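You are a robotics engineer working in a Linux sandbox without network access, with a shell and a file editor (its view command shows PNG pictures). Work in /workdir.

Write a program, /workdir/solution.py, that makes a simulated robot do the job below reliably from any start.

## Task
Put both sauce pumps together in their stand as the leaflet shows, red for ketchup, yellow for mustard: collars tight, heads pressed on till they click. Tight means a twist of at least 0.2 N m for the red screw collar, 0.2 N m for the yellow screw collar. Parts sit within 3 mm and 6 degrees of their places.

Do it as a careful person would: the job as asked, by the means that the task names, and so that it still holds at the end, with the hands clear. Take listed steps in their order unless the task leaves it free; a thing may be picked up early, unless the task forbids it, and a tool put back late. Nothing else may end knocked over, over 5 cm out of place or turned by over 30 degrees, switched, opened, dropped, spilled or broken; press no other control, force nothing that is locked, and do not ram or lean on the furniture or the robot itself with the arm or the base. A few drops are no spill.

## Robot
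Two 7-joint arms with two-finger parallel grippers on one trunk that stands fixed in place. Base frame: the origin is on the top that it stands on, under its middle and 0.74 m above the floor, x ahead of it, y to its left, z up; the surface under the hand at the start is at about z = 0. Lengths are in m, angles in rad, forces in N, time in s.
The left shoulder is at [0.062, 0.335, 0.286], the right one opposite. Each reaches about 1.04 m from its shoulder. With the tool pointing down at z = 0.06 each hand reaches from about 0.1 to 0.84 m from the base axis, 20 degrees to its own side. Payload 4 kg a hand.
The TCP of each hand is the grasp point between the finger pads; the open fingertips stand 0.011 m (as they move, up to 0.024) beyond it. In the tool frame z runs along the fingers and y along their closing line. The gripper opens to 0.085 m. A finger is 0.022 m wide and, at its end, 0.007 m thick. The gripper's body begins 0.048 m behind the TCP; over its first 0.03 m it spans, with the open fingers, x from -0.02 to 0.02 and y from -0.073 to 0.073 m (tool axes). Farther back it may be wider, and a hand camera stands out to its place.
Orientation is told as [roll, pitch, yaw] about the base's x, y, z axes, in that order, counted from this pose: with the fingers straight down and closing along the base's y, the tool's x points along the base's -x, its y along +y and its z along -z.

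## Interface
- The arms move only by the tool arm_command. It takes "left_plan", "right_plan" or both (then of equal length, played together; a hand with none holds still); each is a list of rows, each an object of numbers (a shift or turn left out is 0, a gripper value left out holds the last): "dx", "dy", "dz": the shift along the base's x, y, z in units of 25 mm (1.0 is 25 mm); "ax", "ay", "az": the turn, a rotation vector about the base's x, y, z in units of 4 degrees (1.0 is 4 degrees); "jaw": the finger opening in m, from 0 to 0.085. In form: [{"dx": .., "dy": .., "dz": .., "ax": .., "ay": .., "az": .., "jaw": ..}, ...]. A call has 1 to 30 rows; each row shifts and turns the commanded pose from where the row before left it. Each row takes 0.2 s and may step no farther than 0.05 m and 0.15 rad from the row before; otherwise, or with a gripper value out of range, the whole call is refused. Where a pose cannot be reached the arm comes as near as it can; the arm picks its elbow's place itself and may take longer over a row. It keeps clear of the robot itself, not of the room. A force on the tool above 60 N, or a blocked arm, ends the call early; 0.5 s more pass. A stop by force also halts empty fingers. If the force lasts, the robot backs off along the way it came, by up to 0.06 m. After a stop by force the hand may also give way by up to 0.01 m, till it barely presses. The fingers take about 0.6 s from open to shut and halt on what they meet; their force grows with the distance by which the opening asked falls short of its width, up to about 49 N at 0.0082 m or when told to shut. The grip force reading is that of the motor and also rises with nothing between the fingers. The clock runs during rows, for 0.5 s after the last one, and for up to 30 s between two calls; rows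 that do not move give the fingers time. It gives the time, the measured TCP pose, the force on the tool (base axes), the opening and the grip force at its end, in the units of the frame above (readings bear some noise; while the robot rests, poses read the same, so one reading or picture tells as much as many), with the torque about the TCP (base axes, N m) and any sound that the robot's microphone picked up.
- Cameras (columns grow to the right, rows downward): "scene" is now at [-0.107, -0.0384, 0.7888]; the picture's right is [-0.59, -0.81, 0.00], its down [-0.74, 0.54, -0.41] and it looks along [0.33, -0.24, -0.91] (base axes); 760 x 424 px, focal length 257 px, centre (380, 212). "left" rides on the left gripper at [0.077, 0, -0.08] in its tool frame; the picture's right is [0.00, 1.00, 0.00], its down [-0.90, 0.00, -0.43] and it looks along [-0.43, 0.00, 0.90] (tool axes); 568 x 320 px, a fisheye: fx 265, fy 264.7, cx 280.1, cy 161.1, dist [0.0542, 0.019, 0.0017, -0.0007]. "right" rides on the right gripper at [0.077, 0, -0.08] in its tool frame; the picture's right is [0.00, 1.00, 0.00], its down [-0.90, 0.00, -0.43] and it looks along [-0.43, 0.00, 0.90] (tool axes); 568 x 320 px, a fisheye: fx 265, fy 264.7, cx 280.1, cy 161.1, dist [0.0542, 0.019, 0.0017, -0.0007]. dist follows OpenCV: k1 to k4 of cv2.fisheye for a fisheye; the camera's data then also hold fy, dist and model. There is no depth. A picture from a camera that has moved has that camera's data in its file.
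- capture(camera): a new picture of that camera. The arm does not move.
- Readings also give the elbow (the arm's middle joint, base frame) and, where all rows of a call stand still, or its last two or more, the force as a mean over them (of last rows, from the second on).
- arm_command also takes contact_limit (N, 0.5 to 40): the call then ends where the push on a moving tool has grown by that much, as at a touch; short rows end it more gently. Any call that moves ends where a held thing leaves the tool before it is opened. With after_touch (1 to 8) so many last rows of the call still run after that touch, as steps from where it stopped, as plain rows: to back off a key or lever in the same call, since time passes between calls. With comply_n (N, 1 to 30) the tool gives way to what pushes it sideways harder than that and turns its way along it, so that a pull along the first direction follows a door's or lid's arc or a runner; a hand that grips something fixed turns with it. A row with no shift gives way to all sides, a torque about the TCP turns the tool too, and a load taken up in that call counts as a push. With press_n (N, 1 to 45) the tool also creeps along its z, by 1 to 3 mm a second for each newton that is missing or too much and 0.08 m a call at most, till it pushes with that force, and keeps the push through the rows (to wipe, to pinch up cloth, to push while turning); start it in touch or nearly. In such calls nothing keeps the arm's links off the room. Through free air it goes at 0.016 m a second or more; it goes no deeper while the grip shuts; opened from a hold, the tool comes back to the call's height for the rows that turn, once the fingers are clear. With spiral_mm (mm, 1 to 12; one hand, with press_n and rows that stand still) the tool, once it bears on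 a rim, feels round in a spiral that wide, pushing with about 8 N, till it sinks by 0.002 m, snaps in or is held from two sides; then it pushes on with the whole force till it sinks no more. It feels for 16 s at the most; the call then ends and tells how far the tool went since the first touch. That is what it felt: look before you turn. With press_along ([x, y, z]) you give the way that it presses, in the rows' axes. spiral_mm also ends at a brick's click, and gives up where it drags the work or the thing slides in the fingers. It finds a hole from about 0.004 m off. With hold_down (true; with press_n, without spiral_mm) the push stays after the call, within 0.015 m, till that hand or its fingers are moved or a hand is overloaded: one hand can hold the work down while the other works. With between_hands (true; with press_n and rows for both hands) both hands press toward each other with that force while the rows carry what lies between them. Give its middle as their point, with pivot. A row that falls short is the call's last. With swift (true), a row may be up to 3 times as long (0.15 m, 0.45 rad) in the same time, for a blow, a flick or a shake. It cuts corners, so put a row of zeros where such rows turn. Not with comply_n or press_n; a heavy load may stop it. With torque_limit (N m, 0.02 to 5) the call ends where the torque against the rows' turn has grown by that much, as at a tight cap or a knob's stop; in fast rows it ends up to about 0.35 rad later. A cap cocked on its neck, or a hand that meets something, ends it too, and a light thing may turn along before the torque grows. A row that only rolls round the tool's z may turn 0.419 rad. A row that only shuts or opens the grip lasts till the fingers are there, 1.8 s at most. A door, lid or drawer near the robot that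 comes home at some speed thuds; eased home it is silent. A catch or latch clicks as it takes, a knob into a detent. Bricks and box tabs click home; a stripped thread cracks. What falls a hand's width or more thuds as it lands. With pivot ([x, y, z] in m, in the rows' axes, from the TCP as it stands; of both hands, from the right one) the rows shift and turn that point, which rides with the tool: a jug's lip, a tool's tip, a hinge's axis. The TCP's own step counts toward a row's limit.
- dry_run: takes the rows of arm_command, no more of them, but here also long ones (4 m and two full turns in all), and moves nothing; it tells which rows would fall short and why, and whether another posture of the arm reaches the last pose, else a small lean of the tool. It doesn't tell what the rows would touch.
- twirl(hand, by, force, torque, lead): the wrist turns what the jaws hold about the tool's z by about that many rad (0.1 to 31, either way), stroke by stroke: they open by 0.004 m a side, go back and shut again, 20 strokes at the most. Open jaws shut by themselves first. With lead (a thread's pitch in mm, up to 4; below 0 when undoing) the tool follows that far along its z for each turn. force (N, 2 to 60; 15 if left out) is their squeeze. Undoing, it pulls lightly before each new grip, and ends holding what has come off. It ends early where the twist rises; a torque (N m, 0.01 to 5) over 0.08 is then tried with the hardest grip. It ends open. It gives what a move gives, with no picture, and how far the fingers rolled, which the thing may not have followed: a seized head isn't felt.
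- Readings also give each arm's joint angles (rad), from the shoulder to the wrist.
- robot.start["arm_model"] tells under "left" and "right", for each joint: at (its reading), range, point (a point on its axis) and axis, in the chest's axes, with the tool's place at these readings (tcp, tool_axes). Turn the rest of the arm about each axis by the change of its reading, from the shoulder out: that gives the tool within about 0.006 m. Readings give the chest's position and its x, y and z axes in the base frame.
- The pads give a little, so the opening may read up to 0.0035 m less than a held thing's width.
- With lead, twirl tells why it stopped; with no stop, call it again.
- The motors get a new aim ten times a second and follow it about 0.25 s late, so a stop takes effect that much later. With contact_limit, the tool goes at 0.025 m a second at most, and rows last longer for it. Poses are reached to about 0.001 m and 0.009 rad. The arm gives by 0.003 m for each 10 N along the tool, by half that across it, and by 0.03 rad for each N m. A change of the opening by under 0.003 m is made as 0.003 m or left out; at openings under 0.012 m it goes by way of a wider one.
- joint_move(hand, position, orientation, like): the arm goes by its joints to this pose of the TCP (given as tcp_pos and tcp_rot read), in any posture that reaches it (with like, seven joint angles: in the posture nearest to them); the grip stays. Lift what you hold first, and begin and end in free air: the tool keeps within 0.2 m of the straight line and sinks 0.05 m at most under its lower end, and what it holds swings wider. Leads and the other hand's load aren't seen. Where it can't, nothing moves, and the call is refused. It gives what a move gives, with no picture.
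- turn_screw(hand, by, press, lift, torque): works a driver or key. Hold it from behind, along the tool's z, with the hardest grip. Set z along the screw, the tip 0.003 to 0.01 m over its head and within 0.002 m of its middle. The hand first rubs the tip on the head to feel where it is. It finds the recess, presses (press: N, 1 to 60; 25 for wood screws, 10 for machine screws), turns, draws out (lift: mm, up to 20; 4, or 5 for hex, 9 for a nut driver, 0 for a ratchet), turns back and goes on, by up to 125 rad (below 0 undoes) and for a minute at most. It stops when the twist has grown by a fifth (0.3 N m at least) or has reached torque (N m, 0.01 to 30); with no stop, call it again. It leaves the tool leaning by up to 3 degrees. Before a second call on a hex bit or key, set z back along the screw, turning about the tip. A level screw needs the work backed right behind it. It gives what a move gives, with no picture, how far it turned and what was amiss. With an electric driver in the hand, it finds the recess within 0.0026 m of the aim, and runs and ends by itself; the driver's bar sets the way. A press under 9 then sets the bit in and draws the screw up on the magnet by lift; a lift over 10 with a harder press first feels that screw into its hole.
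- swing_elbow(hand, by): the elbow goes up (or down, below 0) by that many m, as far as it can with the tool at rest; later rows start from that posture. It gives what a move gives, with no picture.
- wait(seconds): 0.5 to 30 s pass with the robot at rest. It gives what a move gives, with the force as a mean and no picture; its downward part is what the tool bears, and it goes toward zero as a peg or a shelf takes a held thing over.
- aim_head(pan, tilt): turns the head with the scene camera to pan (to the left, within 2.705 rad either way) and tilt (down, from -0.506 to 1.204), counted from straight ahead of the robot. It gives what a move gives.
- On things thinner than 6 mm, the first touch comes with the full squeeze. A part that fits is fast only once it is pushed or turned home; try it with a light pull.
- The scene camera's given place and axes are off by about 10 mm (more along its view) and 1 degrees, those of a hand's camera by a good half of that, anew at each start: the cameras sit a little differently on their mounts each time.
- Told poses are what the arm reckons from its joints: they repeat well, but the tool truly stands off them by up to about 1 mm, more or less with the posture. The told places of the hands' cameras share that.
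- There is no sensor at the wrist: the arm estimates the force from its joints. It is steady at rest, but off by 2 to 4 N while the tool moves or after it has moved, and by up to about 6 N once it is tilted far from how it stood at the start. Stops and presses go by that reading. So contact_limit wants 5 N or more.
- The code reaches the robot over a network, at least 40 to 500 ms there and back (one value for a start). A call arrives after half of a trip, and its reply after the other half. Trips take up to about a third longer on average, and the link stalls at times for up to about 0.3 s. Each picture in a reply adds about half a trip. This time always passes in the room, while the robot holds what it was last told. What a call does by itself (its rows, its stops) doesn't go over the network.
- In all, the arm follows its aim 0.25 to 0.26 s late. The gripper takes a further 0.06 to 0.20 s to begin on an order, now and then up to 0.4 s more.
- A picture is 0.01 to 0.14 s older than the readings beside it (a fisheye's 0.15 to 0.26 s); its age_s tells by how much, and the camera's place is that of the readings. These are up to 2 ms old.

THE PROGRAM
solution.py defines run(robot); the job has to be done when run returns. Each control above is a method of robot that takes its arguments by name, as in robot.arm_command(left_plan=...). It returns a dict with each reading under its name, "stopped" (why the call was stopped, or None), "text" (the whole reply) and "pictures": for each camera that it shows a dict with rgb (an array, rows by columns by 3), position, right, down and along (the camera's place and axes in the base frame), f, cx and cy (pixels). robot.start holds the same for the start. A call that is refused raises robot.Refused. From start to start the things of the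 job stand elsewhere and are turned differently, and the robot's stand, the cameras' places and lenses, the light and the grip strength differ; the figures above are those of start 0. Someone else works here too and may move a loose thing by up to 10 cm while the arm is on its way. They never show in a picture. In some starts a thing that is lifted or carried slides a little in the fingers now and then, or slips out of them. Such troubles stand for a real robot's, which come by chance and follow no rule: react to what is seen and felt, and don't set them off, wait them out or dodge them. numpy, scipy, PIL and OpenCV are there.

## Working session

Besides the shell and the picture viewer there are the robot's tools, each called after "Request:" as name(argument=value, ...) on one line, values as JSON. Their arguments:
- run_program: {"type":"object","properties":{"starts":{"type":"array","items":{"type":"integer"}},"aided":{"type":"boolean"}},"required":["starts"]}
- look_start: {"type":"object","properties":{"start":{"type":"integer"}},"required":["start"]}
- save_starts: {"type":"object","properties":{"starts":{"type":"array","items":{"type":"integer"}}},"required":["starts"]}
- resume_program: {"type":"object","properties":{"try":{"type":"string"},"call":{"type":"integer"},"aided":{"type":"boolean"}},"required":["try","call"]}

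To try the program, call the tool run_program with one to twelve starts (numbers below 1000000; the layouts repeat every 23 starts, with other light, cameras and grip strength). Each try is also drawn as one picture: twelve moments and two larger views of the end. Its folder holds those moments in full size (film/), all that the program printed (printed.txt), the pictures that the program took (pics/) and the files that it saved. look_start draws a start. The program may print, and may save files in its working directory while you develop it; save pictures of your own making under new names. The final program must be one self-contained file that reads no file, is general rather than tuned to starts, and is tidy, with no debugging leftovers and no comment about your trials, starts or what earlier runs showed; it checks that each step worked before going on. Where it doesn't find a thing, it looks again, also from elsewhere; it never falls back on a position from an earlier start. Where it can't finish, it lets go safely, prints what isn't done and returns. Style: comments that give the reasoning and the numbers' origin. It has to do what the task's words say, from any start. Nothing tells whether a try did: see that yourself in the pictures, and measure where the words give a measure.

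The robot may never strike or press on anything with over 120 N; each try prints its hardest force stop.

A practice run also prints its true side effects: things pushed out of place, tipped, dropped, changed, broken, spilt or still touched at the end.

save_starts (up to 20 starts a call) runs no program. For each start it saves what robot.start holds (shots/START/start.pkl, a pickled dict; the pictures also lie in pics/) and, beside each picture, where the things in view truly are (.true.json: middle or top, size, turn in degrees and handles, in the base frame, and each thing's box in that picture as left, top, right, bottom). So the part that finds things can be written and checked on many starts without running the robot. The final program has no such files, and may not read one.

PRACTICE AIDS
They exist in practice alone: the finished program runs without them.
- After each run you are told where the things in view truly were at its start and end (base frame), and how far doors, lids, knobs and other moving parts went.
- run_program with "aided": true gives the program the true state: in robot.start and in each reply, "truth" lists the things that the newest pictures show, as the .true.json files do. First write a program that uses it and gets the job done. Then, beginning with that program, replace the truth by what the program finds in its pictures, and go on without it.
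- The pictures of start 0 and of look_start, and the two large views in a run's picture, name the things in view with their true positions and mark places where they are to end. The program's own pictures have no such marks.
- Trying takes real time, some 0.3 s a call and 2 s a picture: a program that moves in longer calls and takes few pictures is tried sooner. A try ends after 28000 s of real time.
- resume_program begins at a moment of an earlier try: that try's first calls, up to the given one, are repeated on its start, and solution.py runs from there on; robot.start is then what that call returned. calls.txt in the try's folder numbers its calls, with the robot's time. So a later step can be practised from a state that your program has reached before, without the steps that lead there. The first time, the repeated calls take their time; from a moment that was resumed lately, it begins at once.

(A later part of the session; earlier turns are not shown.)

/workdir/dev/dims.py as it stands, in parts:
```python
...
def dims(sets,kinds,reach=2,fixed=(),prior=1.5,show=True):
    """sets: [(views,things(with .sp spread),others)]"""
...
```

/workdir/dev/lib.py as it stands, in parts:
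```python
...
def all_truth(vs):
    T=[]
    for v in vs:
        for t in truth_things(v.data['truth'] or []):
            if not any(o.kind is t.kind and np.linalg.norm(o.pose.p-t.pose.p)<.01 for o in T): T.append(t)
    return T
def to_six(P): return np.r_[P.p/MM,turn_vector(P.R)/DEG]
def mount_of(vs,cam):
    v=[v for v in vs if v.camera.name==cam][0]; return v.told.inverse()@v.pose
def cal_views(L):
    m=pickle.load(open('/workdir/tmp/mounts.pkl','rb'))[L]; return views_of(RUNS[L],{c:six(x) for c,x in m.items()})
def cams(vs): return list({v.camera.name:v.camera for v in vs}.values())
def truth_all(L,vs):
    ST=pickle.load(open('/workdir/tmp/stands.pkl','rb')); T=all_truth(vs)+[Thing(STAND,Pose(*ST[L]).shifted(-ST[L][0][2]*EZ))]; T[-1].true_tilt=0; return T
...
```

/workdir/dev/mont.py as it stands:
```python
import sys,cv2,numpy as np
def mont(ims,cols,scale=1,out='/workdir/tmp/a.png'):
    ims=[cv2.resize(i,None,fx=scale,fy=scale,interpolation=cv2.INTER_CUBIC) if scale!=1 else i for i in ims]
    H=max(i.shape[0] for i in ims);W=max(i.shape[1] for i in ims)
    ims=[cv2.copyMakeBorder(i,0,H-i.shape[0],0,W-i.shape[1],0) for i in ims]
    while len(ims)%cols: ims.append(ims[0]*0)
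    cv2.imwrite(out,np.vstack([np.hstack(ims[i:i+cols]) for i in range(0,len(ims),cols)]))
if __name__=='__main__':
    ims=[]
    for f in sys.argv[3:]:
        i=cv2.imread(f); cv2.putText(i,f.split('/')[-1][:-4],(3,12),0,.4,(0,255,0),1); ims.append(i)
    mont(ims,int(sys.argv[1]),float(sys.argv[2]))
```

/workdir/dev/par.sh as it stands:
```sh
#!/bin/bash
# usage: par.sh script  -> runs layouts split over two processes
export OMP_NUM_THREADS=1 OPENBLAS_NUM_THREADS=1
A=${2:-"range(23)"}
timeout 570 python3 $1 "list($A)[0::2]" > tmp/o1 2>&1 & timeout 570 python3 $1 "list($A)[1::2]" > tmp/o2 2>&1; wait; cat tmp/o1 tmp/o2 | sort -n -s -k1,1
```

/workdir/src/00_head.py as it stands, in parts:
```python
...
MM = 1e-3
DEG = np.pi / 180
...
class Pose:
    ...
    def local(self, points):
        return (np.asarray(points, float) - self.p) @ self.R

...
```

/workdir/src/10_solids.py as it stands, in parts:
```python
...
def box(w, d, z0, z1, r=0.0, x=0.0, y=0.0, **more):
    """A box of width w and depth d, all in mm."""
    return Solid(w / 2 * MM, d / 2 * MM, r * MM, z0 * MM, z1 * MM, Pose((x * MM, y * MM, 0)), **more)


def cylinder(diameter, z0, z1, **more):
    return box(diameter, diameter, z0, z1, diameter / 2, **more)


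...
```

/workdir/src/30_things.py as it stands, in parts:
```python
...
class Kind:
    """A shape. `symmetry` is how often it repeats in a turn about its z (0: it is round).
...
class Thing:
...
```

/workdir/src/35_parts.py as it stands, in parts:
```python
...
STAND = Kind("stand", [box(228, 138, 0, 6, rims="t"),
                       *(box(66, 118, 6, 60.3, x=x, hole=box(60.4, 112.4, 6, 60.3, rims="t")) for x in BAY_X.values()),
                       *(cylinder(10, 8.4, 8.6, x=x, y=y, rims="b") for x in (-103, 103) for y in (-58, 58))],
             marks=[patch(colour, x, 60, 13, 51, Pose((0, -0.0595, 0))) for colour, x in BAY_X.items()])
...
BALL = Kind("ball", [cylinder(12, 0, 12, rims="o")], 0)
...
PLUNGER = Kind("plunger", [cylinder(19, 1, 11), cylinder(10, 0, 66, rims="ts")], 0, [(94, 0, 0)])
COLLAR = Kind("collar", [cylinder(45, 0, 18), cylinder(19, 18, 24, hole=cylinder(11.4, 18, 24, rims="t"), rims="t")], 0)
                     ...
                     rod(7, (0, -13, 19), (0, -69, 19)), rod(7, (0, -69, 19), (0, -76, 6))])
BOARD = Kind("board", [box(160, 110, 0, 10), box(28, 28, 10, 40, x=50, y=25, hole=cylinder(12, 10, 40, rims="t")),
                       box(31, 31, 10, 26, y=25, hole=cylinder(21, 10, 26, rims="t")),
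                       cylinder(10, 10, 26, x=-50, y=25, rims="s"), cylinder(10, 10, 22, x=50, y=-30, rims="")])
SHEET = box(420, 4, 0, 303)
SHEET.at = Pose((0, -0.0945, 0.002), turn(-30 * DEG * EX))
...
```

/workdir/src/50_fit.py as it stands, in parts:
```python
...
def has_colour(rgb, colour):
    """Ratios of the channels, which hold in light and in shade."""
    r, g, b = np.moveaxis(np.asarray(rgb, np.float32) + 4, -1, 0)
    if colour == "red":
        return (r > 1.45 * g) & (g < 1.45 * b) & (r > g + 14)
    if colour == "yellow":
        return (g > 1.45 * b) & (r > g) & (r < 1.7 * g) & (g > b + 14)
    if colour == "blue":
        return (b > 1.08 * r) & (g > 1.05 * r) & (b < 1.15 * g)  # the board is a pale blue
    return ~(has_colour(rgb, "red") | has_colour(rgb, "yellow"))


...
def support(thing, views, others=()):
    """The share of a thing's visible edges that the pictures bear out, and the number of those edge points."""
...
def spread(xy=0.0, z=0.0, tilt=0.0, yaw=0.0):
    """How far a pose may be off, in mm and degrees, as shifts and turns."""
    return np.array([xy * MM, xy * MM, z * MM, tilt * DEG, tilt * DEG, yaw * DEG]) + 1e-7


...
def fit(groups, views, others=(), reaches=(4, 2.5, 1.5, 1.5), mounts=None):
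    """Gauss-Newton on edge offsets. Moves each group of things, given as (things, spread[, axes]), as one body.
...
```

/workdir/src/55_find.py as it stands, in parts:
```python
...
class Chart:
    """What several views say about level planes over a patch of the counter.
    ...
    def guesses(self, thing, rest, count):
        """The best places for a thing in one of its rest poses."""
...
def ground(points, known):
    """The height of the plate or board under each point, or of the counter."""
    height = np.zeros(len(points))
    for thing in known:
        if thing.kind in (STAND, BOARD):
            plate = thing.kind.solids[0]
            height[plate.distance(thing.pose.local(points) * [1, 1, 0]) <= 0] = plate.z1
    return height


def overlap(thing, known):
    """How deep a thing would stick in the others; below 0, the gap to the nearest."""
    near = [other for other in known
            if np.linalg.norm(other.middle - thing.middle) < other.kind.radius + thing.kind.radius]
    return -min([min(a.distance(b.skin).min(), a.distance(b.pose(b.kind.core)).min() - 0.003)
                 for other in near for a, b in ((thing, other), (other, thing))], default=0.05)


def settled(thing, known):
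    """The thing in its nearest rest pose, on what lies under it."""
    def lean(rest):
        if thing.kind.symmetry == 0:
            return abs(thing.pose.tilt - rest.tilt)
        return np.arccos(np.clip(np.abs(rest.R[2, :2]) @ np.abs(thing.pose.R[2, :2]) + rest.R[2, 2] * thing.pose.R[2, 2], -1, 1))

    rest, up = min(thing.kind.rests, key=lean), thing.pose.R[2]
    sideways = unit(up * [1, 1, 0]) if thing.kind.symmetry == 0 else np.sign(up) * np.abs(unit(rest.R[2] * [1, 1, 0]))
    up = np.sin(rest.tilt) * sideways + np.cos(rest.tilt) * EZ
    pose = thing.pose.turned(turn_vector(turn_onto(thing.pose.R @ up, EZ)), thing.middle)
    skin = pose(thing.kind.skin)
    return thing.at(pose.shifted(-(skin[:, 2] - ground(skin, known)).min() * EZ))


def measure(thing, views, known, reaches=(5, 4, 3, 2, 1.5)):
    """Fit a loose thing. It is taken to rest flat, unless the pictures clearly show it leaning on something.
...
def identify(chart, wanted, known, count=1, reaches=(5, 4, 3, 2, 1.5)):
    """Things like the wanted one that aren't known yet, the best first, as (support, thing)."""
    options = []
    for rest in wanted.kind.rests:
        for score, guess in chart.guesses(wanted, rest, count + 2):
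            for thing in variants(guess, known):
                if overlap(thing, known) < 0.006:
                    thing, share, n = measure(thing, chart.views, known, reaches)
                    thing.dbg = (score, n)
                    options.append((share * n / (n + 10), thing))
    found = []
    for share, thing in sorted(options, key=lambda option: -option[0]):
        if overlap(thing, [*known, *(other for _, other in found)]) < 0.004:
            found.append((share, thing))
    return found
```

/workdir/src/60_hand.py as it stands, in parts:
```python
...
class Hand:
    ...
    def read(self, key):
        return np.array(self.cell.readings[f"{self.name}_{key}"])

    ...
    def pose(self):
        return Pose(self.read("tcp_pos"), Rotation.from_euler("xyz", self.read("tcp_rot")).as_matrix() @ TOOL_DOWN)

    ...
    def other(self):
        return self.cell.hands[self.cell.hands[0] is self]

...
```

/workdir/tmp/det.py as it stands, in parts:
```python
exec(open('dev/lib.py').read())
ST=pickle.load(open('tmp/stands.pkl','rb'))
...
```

View /workdir/tmp/a.png

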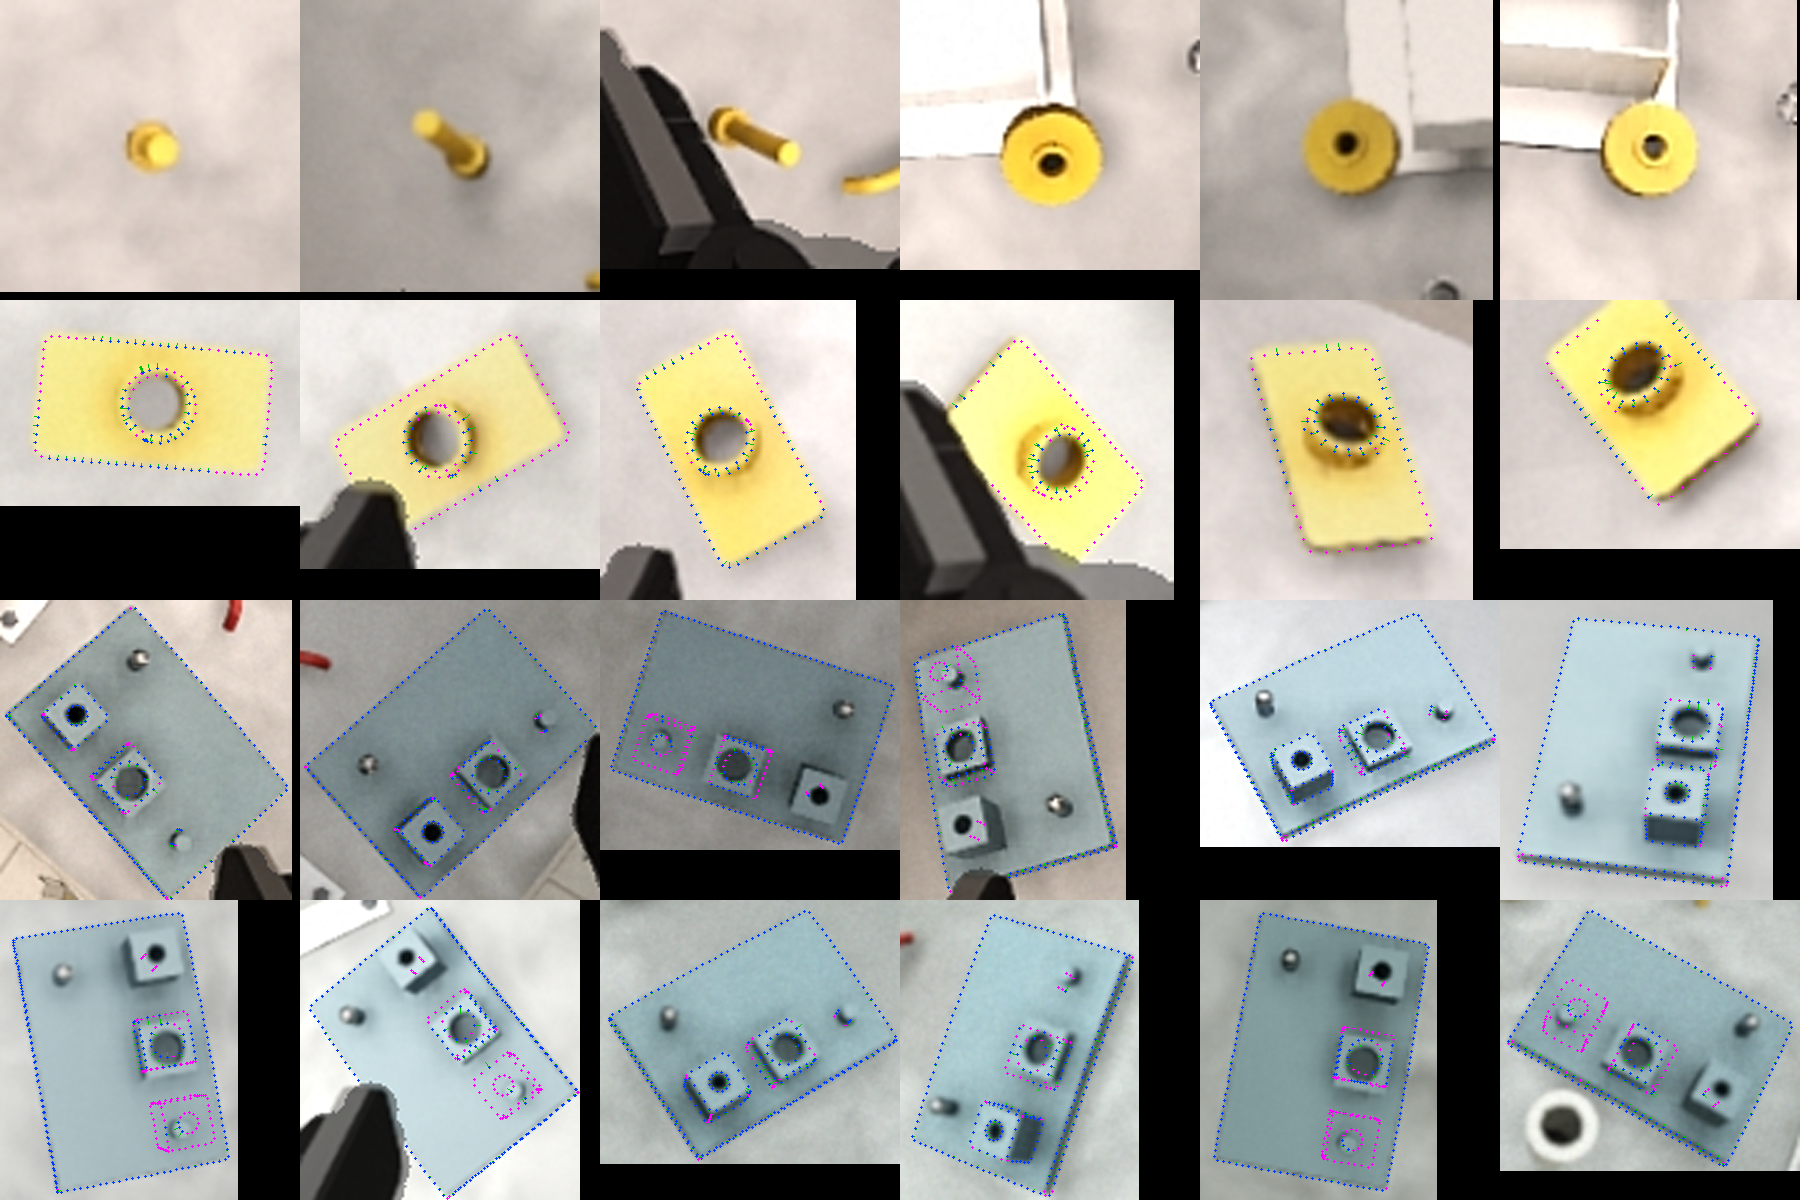

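```bash
cd /workdir && python3 - <<'E'
s=open('src/35_parts.py').read()
a=s.index('BOARD = Kind'); b=s.index('SHEET = box')
s=s[:a]+'''# The two drying boards are mirror images: a socket for the barrel, one for the plunger, a peg, and the ball's tee.
BOARDS = [Kind("board", [box(160, 110, 0, 10, rims="t"),
                         box(28, 28, 10, 40, x=50 * side, y=25, hole=cylinder(12, 10, 40, rims="t")),
                         box(31, 31, 10, 26, y=25, hole=cylinder(21, 10, 26, rims="t")),
                         cylinder(10, 10, 26, x=-50 * side, y=25),
                         cylinder(10, 10, 22, x=50 * side, y=-30, rims="")]) for side in (1, -1)]
'''+s[b:]
open('src/35_parts.py','w').write(s)
s=open('src/55_find.py').read()
s=s.replace("(STAND, BOARD)","(STAND, *BOARDS)")
open('src/55_find.py','w').write(s)
s=open('src/50_fit.py').read()
s=s.replace("(r > 1.45 * g) & (g < 1.45 * b)","(r > 1.35 * g) & (g < 1.35 * b)").replace("(g > 1.45 * b) & (r > g) & (r < 1.7 * g)","(g > 1.27 * b) & (r > 0.95 * g) & (r < 1.5 * g)")
open('src/50_fit.py','w').write(s)
s=open('dev/lib.py').read()
s=s.replace("NAMES={","BOARD=BOARDS[0]\nNAMES={")
s=s.replace("""T.append(t)
    return T""","""T.append(t)
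    for t in T:
        if t.kind is BOARD:
            b=[t.pose.local(o.middle) for o in T if o.kind is BALL and np.linalg.norm(o.middle-t.middle)<.07]
            if b and b[0][0]<0 or not b and support(Thing(BOARDS[1],t.pose,'blue'),vs)[0]>support(t,vs)[0]: t.kind=BOARDS[1]
    return T""")
open('dev/lib.py','w').write(s)
E
cat > tmp/t.py <<'E'
exec(open('dev/lib.py').read()); exec(open('dev/dims.py').read())
vs=cal_views(10); T=truth_all(10,vs); known=[t for t in T if t.kind not in (COLLAR,PLUNGER)]
ch=Chart(vs,(-.1,-.8),(1.2,.8),known)
for s,g in ch.guesses(Thing(COLLAR,None,'yellow'),COLLAR.rests[0],3):
    g=settled(g,known); t,sh,n=measure(g,vs,known); print(s,g.pose.p,overlap(g,known),t.pose.p,t.pose.tilt/DEG,sh,overlap(t,known))
sets=[]
for L in (0,1,3,5,7,13):
    vs=cal_views(L); T=truth_all(L,vs); T=[t for t in T if t.true_tilt==0]
    G=[t for t in T if t.kind in (STAND,BOARD)]; O=[t for t in T if t not in G]
    fit([([t],spread(1,.01,.01,1)) for t in G],vs,O,(3,2,1.5),{c:np.array([5*MM,5*MM,10*MM,.6*DEG,.6*DEG,.6*DEG]) for c in cams(vs)})
    for t in G: t.sp=spread(1,.01,.01,1)
    sets.append((vs,G,O))
dims(sets,[STAND,BOARD],reach=2.5,fixed=['stand0.x','stand0.y','stand0.t.z','board0.x','board0.y','board0.t.z','px.None','px.c'])
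E
python3 tmp/t.py
```

```text
0.37127435 [ 0.375 -0.03   0.006] 0.005891104256122496 [ 0.378 -0.029  0.005] 11.377180568815023 0.7574508150730388 0.005420511495054812
0.17035708 [1.045 0.78  0.   ] -0.05 [1.054 0.791 0.   ] 0.0006208190866804826 0.07114994816871884 -0.05
0.15534873 [0.372 0.275 0.   ] -0.05 [0.368 0.271 0.   ] 0.0026453618104165704 0.08717274493187155 -0.05
median px 0.192 view rms [0.085 0.079 0.092 0.021 0.02  0.023] [('px.None', np.float64(0.0)), ('px.c', np.float64(0.0))]
stand0.t       n= 5449 clear=0.91  a=227.9(-0.0±0.0) b=138.2(+0.1±0.0)
stand1.t       n= 3431 clear=0.75  a=67.5(+0.7±0.0) b=119.4(+0.7±0.0) z=60.7(+0.4±0.1) x=-52.0(+0.0±0.0) y=0.1(+0.1±0.0)
stand1.b       n= 1458 clear=0.82  a=66.1(+0.0±0.1) b=117.9(-0.1±0.1) z=6.6(+0.6±0.2) x=-52.0(+0.0±0.0) y=0.1(+0.1±0.0)
stand1.s       n= 1534 clear=0.70  a=65.5(-0.3±1.1) b=117.5(-0.3±1.1) x=-52.0(+0.0±0.0) y=0.1(+0.1±0.0)
stand1h.t      n= 3239 clear=0.73  a=59.7(-0.3±0.0) b=111.6(-0.4±0.1) z=60.1(-0.2±0.1) x=-52.0(+0.0±0.1) y=0.2(+0.2±0.1)
stand2.t       n= 3673 clear=0.78  a=67.4(+0.7±0.0) b=119.4(+0.7±0.0) z=60.6(+0.3±0.1) x=52.0(+0.0±0.0) y=-0.0(-0.0±0.0)
stand2.b       n= 1693 clear=0.84  a=66.5(+0.3±0.1) b=118.9(+0.4±0.1) z=7.3(+1.3±0.2) x=52.0(+0.0±0.0) y=-0.0(-0.0±0.0)
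stand2.s       n= 1546 clear=0.68  a=65.7(-0.2±1.1) b=117.7(-0.2±1.1) x=52.0(+0.0±0.0) y=-0.0(-0.0±0.0)
stand2h.t      n= 3454 clear=0.73  a=59.4(-0.5±0.0) b=111.6(-0.4±0.1) z=60.1(-0.2±0.1) x=52.1(+0.1±0.1) y=0.1(+0.1±0.1)
stand3.b       n=  528 clear=0.76  r=10.6(+0.3±0.1) z=8.8(+0.4±0.2) x=-102.9(+0.1±0.1) y=-58.0(+0.0±0.1)
stand4.b       n=  474 clear=0.92  r=10.7(+0.4±0.1) z=8.9(+0.5±0.2) x=-102.8(+0.2±0.1) y=58.0(+0.0±0.1)
stand5.b       n=  490 clear=0.94  r=10.8(+0.4±0.1) z=8.9(+0.5±0.2) x=103.0(+0.0±0.1) y=-58.0(-0.0±0.1)
stand6.b       n=  511 clear=0.96  r=10.7(+0.4±0.1) z=8.8(+0.4±0.2) x=103.1(+0.1±0.1) y=58.0(-0.0±0.1)
board0.t       n= 4344 clear=0.93  a=159.3(-0.4±0.0) b=109.4(-0.3±0.0)
board1.t       n=  812 clear=0.84  a=28.4(+0.2±0.1) b=28.3(+0.1±0.1) z=40.5(+0.5±0.1) x=49.9(-0.1±0.1) y=24.9(-0.1±0.1)
board1.b       n=  412 clear=0.89  a=27.7(-0.1±0.2) b=27.9(-0.1±0.2) z=10.5(+0.5±0.3) x=49.9(-0.1±0.1) y=24.9(-0.1±0.1)
board1.s       n=  684 clear=0.60  a=28.0(-0.0±1.1) b=28.0(-0.0±1.1) x=49.9(-0.1±0.1) y=24.9(-0.1±0.1)
board1h.t      n=  501 clear=0.94  r=10.1(-1.0±0.1) z=40.1(+0.1±0.2) x=49.9(-0.1±0.1) y=24.9(-0.1±0.1)
board2.t       n=  881 clear=0.66  a=27.9(-1.5±0.1) b=31.8(+0.4±0.1) z=23.1(-2.9±0.2) x=-1.4(-1.4±0.1) y=25.1(+0.1±0.1)
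board2.b       n=  426 clear=0.80  a=26.2(-2.4±0.2) b=29.7(-0.6±0.2) z=9.2(-0.8±0.4) x=-1.4(-1.4±0.1) y=25.1(+0.1±0.1)
board2.s       n=  337 clear=0.30  a=28.9(-1.0±1.1) b=28.9(-1.0±1.1) x=-1.4(-1.4±0.1) y=25.1(+0.1±0.1)
board2h.t      n=  491 clear=0.74  r=19.5(-0.8±0.1) z=22.5(-3.5±0.2) x=-4.5(-4.5±0.2) y=25.0(-0.0±0.1)
board3.t       n=  453 clear=0.31  r=11.4(+0.7±0.2) z=25.7(-0.3±0.3) x=-53.2(-3.2±0.2) y=25.0(-0.0±0.2)
board3.b       n=  235 clear=0.39  r=8.0(-1.0±0.3) z=11.9(+1.9±0.5) x=-53.2(-3.2±0.2) y=25.0(-0.0±0.2)
board3.s       n=  225 clear=0.38  r=11.2(+0.6±0.2) x=-53.2(-3.2±0.2) y=25.0(-0.0±0.2)
```

```bash
cd /workdir && python3 - <<'E'
s=open('src/35_parts.py').read()
s=s.replace('hole=cylinder(12, 10, 40','hole=cylinder(10.4, 10, 40').replace('box(31, 31, 10, 26, y=25, hole=cylinder(21, 10, 26,','box(32, 32, 10, 22, x=-5 * side, y=25, hole=cylinder(20, 10, 22,').replace("cylinder(10, 10, 26, x=-50 * side","cylinder(11, 10, 25, x=-55 * side")
open('src/35_parts.py','w').write(s)
s=open('src/55_find.py').read()
s=s.replace(".min() - 0.003)",".min() - 0.005)")
s=s.replace('''def settled(''','''def has_room(thing, known):
    """Whether a thing can be there at all. A collar's open skirt may hang over a plate's corner."""
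    plates = [other for other in known if other.kind in (STAND, *BOARDS)]
    return overlap(thing, plates) < 0.008 and overlap(thing, [other for other in known if other not in plates]) < 0.004


def settled(''')
s=s.replace("if overlap(thing, known) < 0.006:","if overlap(thing, known) < 0.009:").replace("if overlap(thing, [*known, *(other for _, other in found)]) < 0.004:","if has_room(thing, [*known, *(other for _, other in found)]):")
open('src/55_find.py','w').write(s)
E
sed -i '2,5d' tmp/t.py; python3 tmp/t.py | grep board
```

```text
board0.t       n= 4340 clear=0.93  a=159.3(-0.4±0.0) b=109.3(-0.3±0.0)
board1.t       n=  812 clear=0.84  a=28.4(+0.2±0.1) b=28.3(+0.1±0.1) z=40.5(+0.5±0.1) x=49.9(-0.1±0.1) y=24.9(-0.1±0.1)
board1.b       n=  412 clear=0.89  a=27.8(-0.1±0.2) b=28.0(-0.0±0.2) z=10.5(+0.5±0.3) x=49.9(-0.1±0.1) y=24.9(-0.1±0.1)
board1.s       n=  683 clear=0.60  a=28.0(-0.0±1.1) b=28.0(-0.0±1.1) x=49.9(-0.1±0.1) y=24.9(-0.1±0.1)
board1h.t      n=  502 clear=0.95  r=10.0(-0.2±0.1) z=40.1(+0.1±0.2) x=49.9(-0.1±0.1) y=24.9(-0.1±0.1)
board2.t       n=  880 clear=0.79  a=31.8(-0.1±0.1) b=31.8(-0.1±0.1) z=22.7(+0.7±0.2) x=-4.9(+0.1±0.1) y=25.0(+0.0±0.1)
board2.b       n=  440 clear=0.92  a=30.5(-0.8±0.2) b=29.9(-1.1±0.2) z=9.1(-0.9±0.3) x=-4.9(+0.1±0.1) y=25.0(+0.0±0.1)
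board2.s       n=  237 clear=0.47  a=31.9(-0.1±1.1) b=31.9(-0.1±1.1) x=-4.9(+0.1±0.1) y=25.0(+0.0±0.1)
board2h.t      n=  496 clear=0.97  r=20.2(+0.1±0.1) z=22.1(+0.1±0.2) x=-5.0(-0.0±0.1) y=24.9(-0.1±0.1)
board3.t       n=  450 clear=0.58  r=9.3(-0.9±0.1) z=23.3(-1.7±0.3) x=-55.0(+0.0±0.1) y=24.9(-0.1±0.1)
board3.b       n=  232 clear=0.95  r=12.2(+0.6±0.2) z=12.6(+2.6±0.4) x=-55.0(+0.0±0.1) y=24.9(-0.1±0.1)
board3.s       n=  206 clear=0.48  r=11.8(+0.4±0.2) x=-55.0(+0.0±0.1) y=24.9(-0.1±0.1)
```

```bash
cd /workdir
tail -c 1800 runs/012_start3/solution.py; echo; cut -c1-260 runs/012_start3/printed.txt | tail -42
```

```text
2, -0.0004, 1.0]], 'slides': [False, False, False, False, False, False, False], 'tcp': [0.4383, -0.1387, 0.0485], 'tool_axes': [[-1.0, -0.0003, 0.0002], [-0.0003, 1.0, 0.0004], [-0.0002, 0.0004, -1.0]]}}, 'chest position': [-0.0001, 0.0, 0.2857]}
def press(x,h,n,rows=2,**k):
    r=x.call('arm_command',**{h+'_plan':[{'dz':0}]*rows},press_n=n,**k); say(r,h); x.cmd[h]=x.pose(h); return r
def resume(robot):
    r=robot.wait(seconds=.5)
    x=X.__new__(X); x.r=robot; x.last=r; x.n=1; x.cmd={h:x.pose(h) for h in ('left','right')}
    return x,{h:Chain(ST3,h) for h in ('left','right')}
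def run(robot):
    x,ch=resume(robot); h='right'
    B=np.array([.4503,-.002])
    p,R=x.pose(h); x.go(h,p+[0,0,.12],R)
    z=pick(x,ch,h,(.5476,-.1274),33,.035,.012,hi=.3); print('z',z)
    jm(x,h,[*B,.3],down(180),ch)
    x.go(h,[*B,z+.195],down(180)); tr(still(x,h,'h0'),'head','plunger')
    x.go(h,[*B,z+.180],down(180),step=.01); tr(still(x,h,'h1'),'head','plunger'); print('call',x.n)
    for i in range(24):
        r=x.call('arm_command',**{h+'_plan':[dict(dz=-.003/.025),{},{},{}]}); print('   F',round(r[h+'_tcp_pos'][2]-z,4),r[h+'_contact_force'],[(k,v) for k,v in r.items() if 'sound' in k or 'click' in k or 'hear' in k])
        if 'click' in r['text']: print(r['text'][-400:],list(r))
        if i%3==2: tr(x.snap(h,f'k{i}'),'head','plunger','spring')
        if r[h+'_contact_force'][2]>45: break
    tr(still(x,h,'h2'),'head','plunger')
    r=x.call('arm_command',**{h+'_plan':[dict(dz=.003/.025)]*4}); say(r,h)
    tr(still(x,h,'h3'),'head','plunger')
    jaw(x,h,.06)
    tr(still(x,h,'h4'),'head','plunger')
    p,R=x.pose(h); x.go(h,p+[0,0,.08],R); tr(still(x,h,'h5'),'head','plunger','collar')
    p,R=over([*B,.15],.18,90,55); jm(x,h,p,R,ch); tr(still(x,h,'h6'),'head','plunger','collar')

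      T red pump head [0.483, -0.001, 0.182] 89.0 1 [0.167, 0.197]
   F 0.1628 [-1.8, 0.2, 22.8] [('heard', 'snap')]
   F 0.1627 [-2.5, -1.2, 27.8] []
   F 0.1626 [-2.2, -1.7, 32.2] []
      T red plunger [0.451, -0.001, 0.142] -101.0 2 [0.108, 0.175]
      T red pump head [0.483, -0.001, 0.177] 89.0 2 [0.161, 0.193]
   F 0.1621 [-1.9, -1.8, 34.7] []
   F 0.1616 [-2.9, -2.5, 39.4] []
   F 0.1609 [-2.1, -1.9, 41.0] []
      T red plunger [0.452, -0.001, 0.142] -101.0 5 [0.108, 0.176]
      T red pump head [0.485, 0.001, 0.176] 89.0 5 [0.156, 0.195]
   F 0.1585 [-1.1, -0.3, 42.2] []
   F 0.1549 [-1.3, 0.8, 40.2] []
   F 0.153 [-1.3, 1.1, 42.4] []
      T red plunger [0.452, -0.001, 0.142] -101.0 5 [0.108, 0.176]
      T red pump head [0.485, 0.001, 0.176] 89.0 6 [0.156, 0.195]
   F 0.1456 [-0.5, 1.9, 34.7] []
   F 0.1452 [-2.0, -0.6, 39.7] []
   F 0.1278 [-0.8, -0.1, 18.4] []
      T red plunger [0.451, -0.001, 0.142] -105.0 1 [0.109, 0.175]
      T red pump head [0.482, -0.004, 0.178] 84.0 1 [0.162, 0.193]
   F 0.1277 [-1.3, -1.3, 23.5] []
   F 0.1275 [-2.1, -1.3, 28.3] []
   F 0.1275 [-3.6, -2.3, 33.4] []
      T red plunger [0.451, -0.001, 0.142] -105.0 1 [0.108, 0.175]
      T red pump head [0.483, -0.004, 0.177] 84.0 1 [0.162, 0.193]
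      T red plunger [0.452, -0.001, 0.142] -105.0 1 [0.108, 0.175]
      T red pump head [0.483, -0.004, 0.177] 84.0 1 [0.162, 0.193]
   >> [0.4531, -0.0002, 0.1631] [-0.005, 0.012, 3.138] F [0.3, 0.2, 13.4] M [0.06, -0.03, 0.0] 0.032 []
      T red plunger [0.451, -0.001, 0.142] -105.0 1 [0.109, 0.175]
      T red pump head [0.482, -0.004, 0.178] 84.0 1 [0.162, 0.193]
   jaw 0.06 -> 0.0596 0.0 [-0.5, 0.4, 0.9]
      T red plunger [0.45, -0.001, 0.142] -105.0 0 [0.109, 0.175]
      T red pump head [0.481, -0.005, 0.178] 84.0 0 [0.163, 0.193]
  resync
  err [-2.6 -1.6 -7.5] [0.06 0.4  0.  ] [0.7, 0.7, -0.3]
      T red plunger [0.45, -0.001, 0.142] -105.0 0 [0.109, 0.175]
      T red screw collar [0.451, -0.001, 0.125] -66.0 0 [0.113, 0.137]
      T red pump head [0.481, -0.005, 0.178] 84.0 0 [0.163, 0.193]
      T red plunger [0.45, -0.001, 0.142] -105.0 0 [0.109, 0.175]
      T red screw collar [0.451, -0.001, 0.125] -66.0 0 [0.113, 0.137]
      T red pump head [0.481, -0.005, 0.178] 84.0 0 [0.163, 0.193]
```

```bash
cd /workdir && cut -c1-420 runs/011_start3/printed.txt | tail -25; echo ------; cut -c1-200 runs/009_start3/printed.txt | tail -60
```

```text
37
STOP 38 the twist at the wrist rose to the torque asked for
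   >> [0.4505, -0.0021, 0.141] [0.002, -0.002, -2.384] F [0.5, 1.3, 1.3] M [-0.12, 0.03, 0.05] 0.0648 [('fingers rolled', 12.374), ('strokes', 6)]
t: 364.5
left_tcp_pos: [0.2998, 0.5495, 0.4003]
left_tcp_rot: [0.0, 0.002, 0.002]
left_contact_force: [-1.6, -0.8, -1.0]
left_mean force: [-1.37, -0.85, -0.93]
left_moment: [0.18, -0.27, 0.08]
left_finger_gap: 0.0851
left_gripper_force: 0.0
left_joint angles: [0.578, -0.003, 1.346, 1.562, 0.003, 1.581, -2.375]
left_elbow: [0.0699, 0.336, 0.7071]
right_tcp_pos: [0.4505, -0.0021, 0.141]
right_tcp_rot: [0.002, -0.002, -2.384]
right_contact_force: [0.5, 1.3, 1.3]
right_mean force: [0.52, 1.27, 1.32]
right_moment: [-0.12, 0.03, 0.05]
right_finger_gap: 0.0648
right_gripper_force: 0.0
right_joint ang
      T red jar lid [0.451, -0.002, 0.112] 89.0 0 [0.099, 0.124]
      T pump barrel [0.45, -0.002, 0.071] -165.0 0 [0.014, 0.127]
      T red plunger [0.45, -0.002, 0.143] -119.0 0 [0.11, 0.176]
      T red screw collar [0.451, -0.002, 0.125] -59.0 0 [0.113, 0.137]
------
   jaw 0.054000000000000006 -> 0.0544 0.1 [3.8, 1.7, 0.2]
  err [ 0.2  0.1 -0.2] [ 0.2   0.05 -0.11] [1.2, 0.3, 2.4]
  err [-0.1  0.1 -0.6] [ 0.2   0.05 -0.11] [1.5, 0.6, 2.7]
   jaw 0 -> 0.0331 40.3 [1.5, 0.6, 2.9]
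  err [-0.6  0.   0.6] [ 0.15  0.07 -0.11] [1.3, -0.1, 0.9]
===== barrel 43
  err [ 0.1  0.4 -0.1] [ 0.   -0.29  0.  ] [0.2, -0.5, 1.4]
      T pump barrel [0.451, -0.002, 0.187] -166.0 0 [0.13, 0.243]
   >> [0.45, -0.0021, 0.148] [-0.002, -0.003, 0.0] F [0.6, 2.5, 0.1] M [-0.4, 0.06, 0.0] 0.0331 []
   short by -0.0005787193895001874 took 5.5
      T pump barrel [0.451, -0.002, 0.077] -166.0 0 [0.02, 0.134]
   jaw 0.046 -> 0.0461 0.1 [1.7, 1.8, 0.4]
  resync
  err [0.3 0.3 0.5] [ 0.17 -0.17  0.06] [0.5, -1.4, 1.5]
      T pump barrel [0.45, -0.002, 0.071] -165.0 0 [0.014, 0.127]
  err [-0.2 -0.7  0.8] [ 0.17 -0.17  0.06] [1.5, 0.0, 0.7]
   jaw 0.032 -> 0.032 0.2 [1.4, 1.7, 2.1]
  err [-0.2  0.2 -0.5] [-0.1   0.13  0.  ] [0.0, 1.4, 1.0]
  err [-0.2  0.  -0.2] [-0.11  0.02  0.  ] [-0.3, 0.1, 2.7]
   jaw 0 -> 0.0121 40.2 [-0.3, 0.1, 2.7]
  err [-0.3 -0.3  0.1] [-0.11  0.02  0.  ] [0.9, 2.0, 0.5]
===== ball 61
  err [ 0.4  0.4 -0.3] [0. 0. 0.] [1.6, 0.2, 1.6]
      T valve ball [0.45, -0.002, 0.152] 90.0 0 [0.146, 0.158]
   >> [0.4499, -0.0021, 0.154] [-0.002, 0.002, 0.0] F [-1.0, 0.7, 2.1] M [0.0, -0.14, 0.05] 0.0121 []
   short by -0.0006992173859784179 took 1.5999999999999943
      T valve ball [0.45, -0.002, 0.137] 90.0 0 [0.131, 0.143]
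   jaw 0.024 -> 0.0245 0.1 [-1.0, 0.8, 2.3]
  resync
  err [ 0.  -0.4  1. ] [0.   0.11 0.  ] [1.1, 1.9, -0.3]
      T valve ball [0.45, -0.003, 0.073] 88.0 66 [0.065, 0.082]
  err [-0.4 -0.2  0.1] [0.   0.11 0.  ] [-2.4, 1.5, 1.6]
   jaw 0.038 -> 0.0383 0.2 [0.4, 1.7, 2.1]
  err [0.8 0.  0.6] [-0.11  0.11  0.  ] [1.5, 0.9, 1.0]
  err [-0.1  0.  -0.3] [-0.11  0.23  0.  ] [2.0, 2.8, 1.1]
   jaw 0 -> 0.0176 39.3 [2.1, 2.7, 1.5]
  err [0.1 0.  0.3] [0.   0.23 0.  ] [1.7, 0.5, 1.0]
===== spring 79
  err [-0.4 -0.4 -0.4] [ 0.11  0.11 -0.  ] [-0.3, 0.1, 0.5]
      T pump spring [0.451, -0.002, 0.157] -37.0 0 [0.137, 0.177]
   >> [0.4497, -0.002, 0.1544] [0.002, 0.002, 0.0] F [1.3, 0.5, 2.0] M [-0.01, 0.15, 0.16] 0.0176 []
   short by -0.00020522624291277602 took 2.6999999999999886
      T pump spring [0.45, -0.002, 0.122] -37.0 0 [0.102, 0.142]
   jaw 0.03 -> 0.0295 0.1 [1.3, 0.5, 2.1]
  resync
  err [ 0.2 -0.2  0.1] [-0.11 -0.17 -0.  ] [0.6, 0.5, -0.2]
      T pump spring [0.45, -0.002, 0.089] -33.0 0 [0.069, 0.109]
  err [-0.1 -0.5  0. ] [-0.11 -0.17 -0.  ] [1.6, 1.4, -0.5]
   jaw 0.03 -> 0.0295 0.0 [0.6, 1.8, 2.1]
  err [0.3 0.6 0.1] [ 0.11 -0.   -0.02] [2.0, -0.3, 1.7]
  err [-0.3 -0.5 -0.9] [ 0.    0.   -0.02] [0.3, 0.3, 2.0]
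   jaw 0 -> 0.0108 39.1 [0.3, 0.3, 2.2]
  err [ 0.1 -0.1  0.2] [ 0.    0.   -0.02] [0.9, 2.3, -0.4]
===== plunger 97
  err [ 0.6  0.4 -0.3] [-0.11 -0.06 -0.23] [1.1, -0.1, 1.3]
      T red plunger [0.45, -0.002, 0.174] -119.0 0 [0.141, 0.207]
STOP 102 stopped in row 5 (right hand): the force on the tool changed by as much as was asked; the commanded pose now lies on the row's line, as far along as the tool got
   >> [0.4501, -0.0017, 0.1934] [-0.002, -0.001, -0.002] F [-1.0, -0.3, 0.2] M [0.06, -0.21, -0.09] 0.0108 [('stopped in row 5 (right hand)', "the force on the tool changed by as much as was asked; th
   short by 0.013704261027446568 took 2.1999999999999886
      T red plunger [0.45, -0.002, 0.158] -119.0 0 [0.125, 0.191]
```

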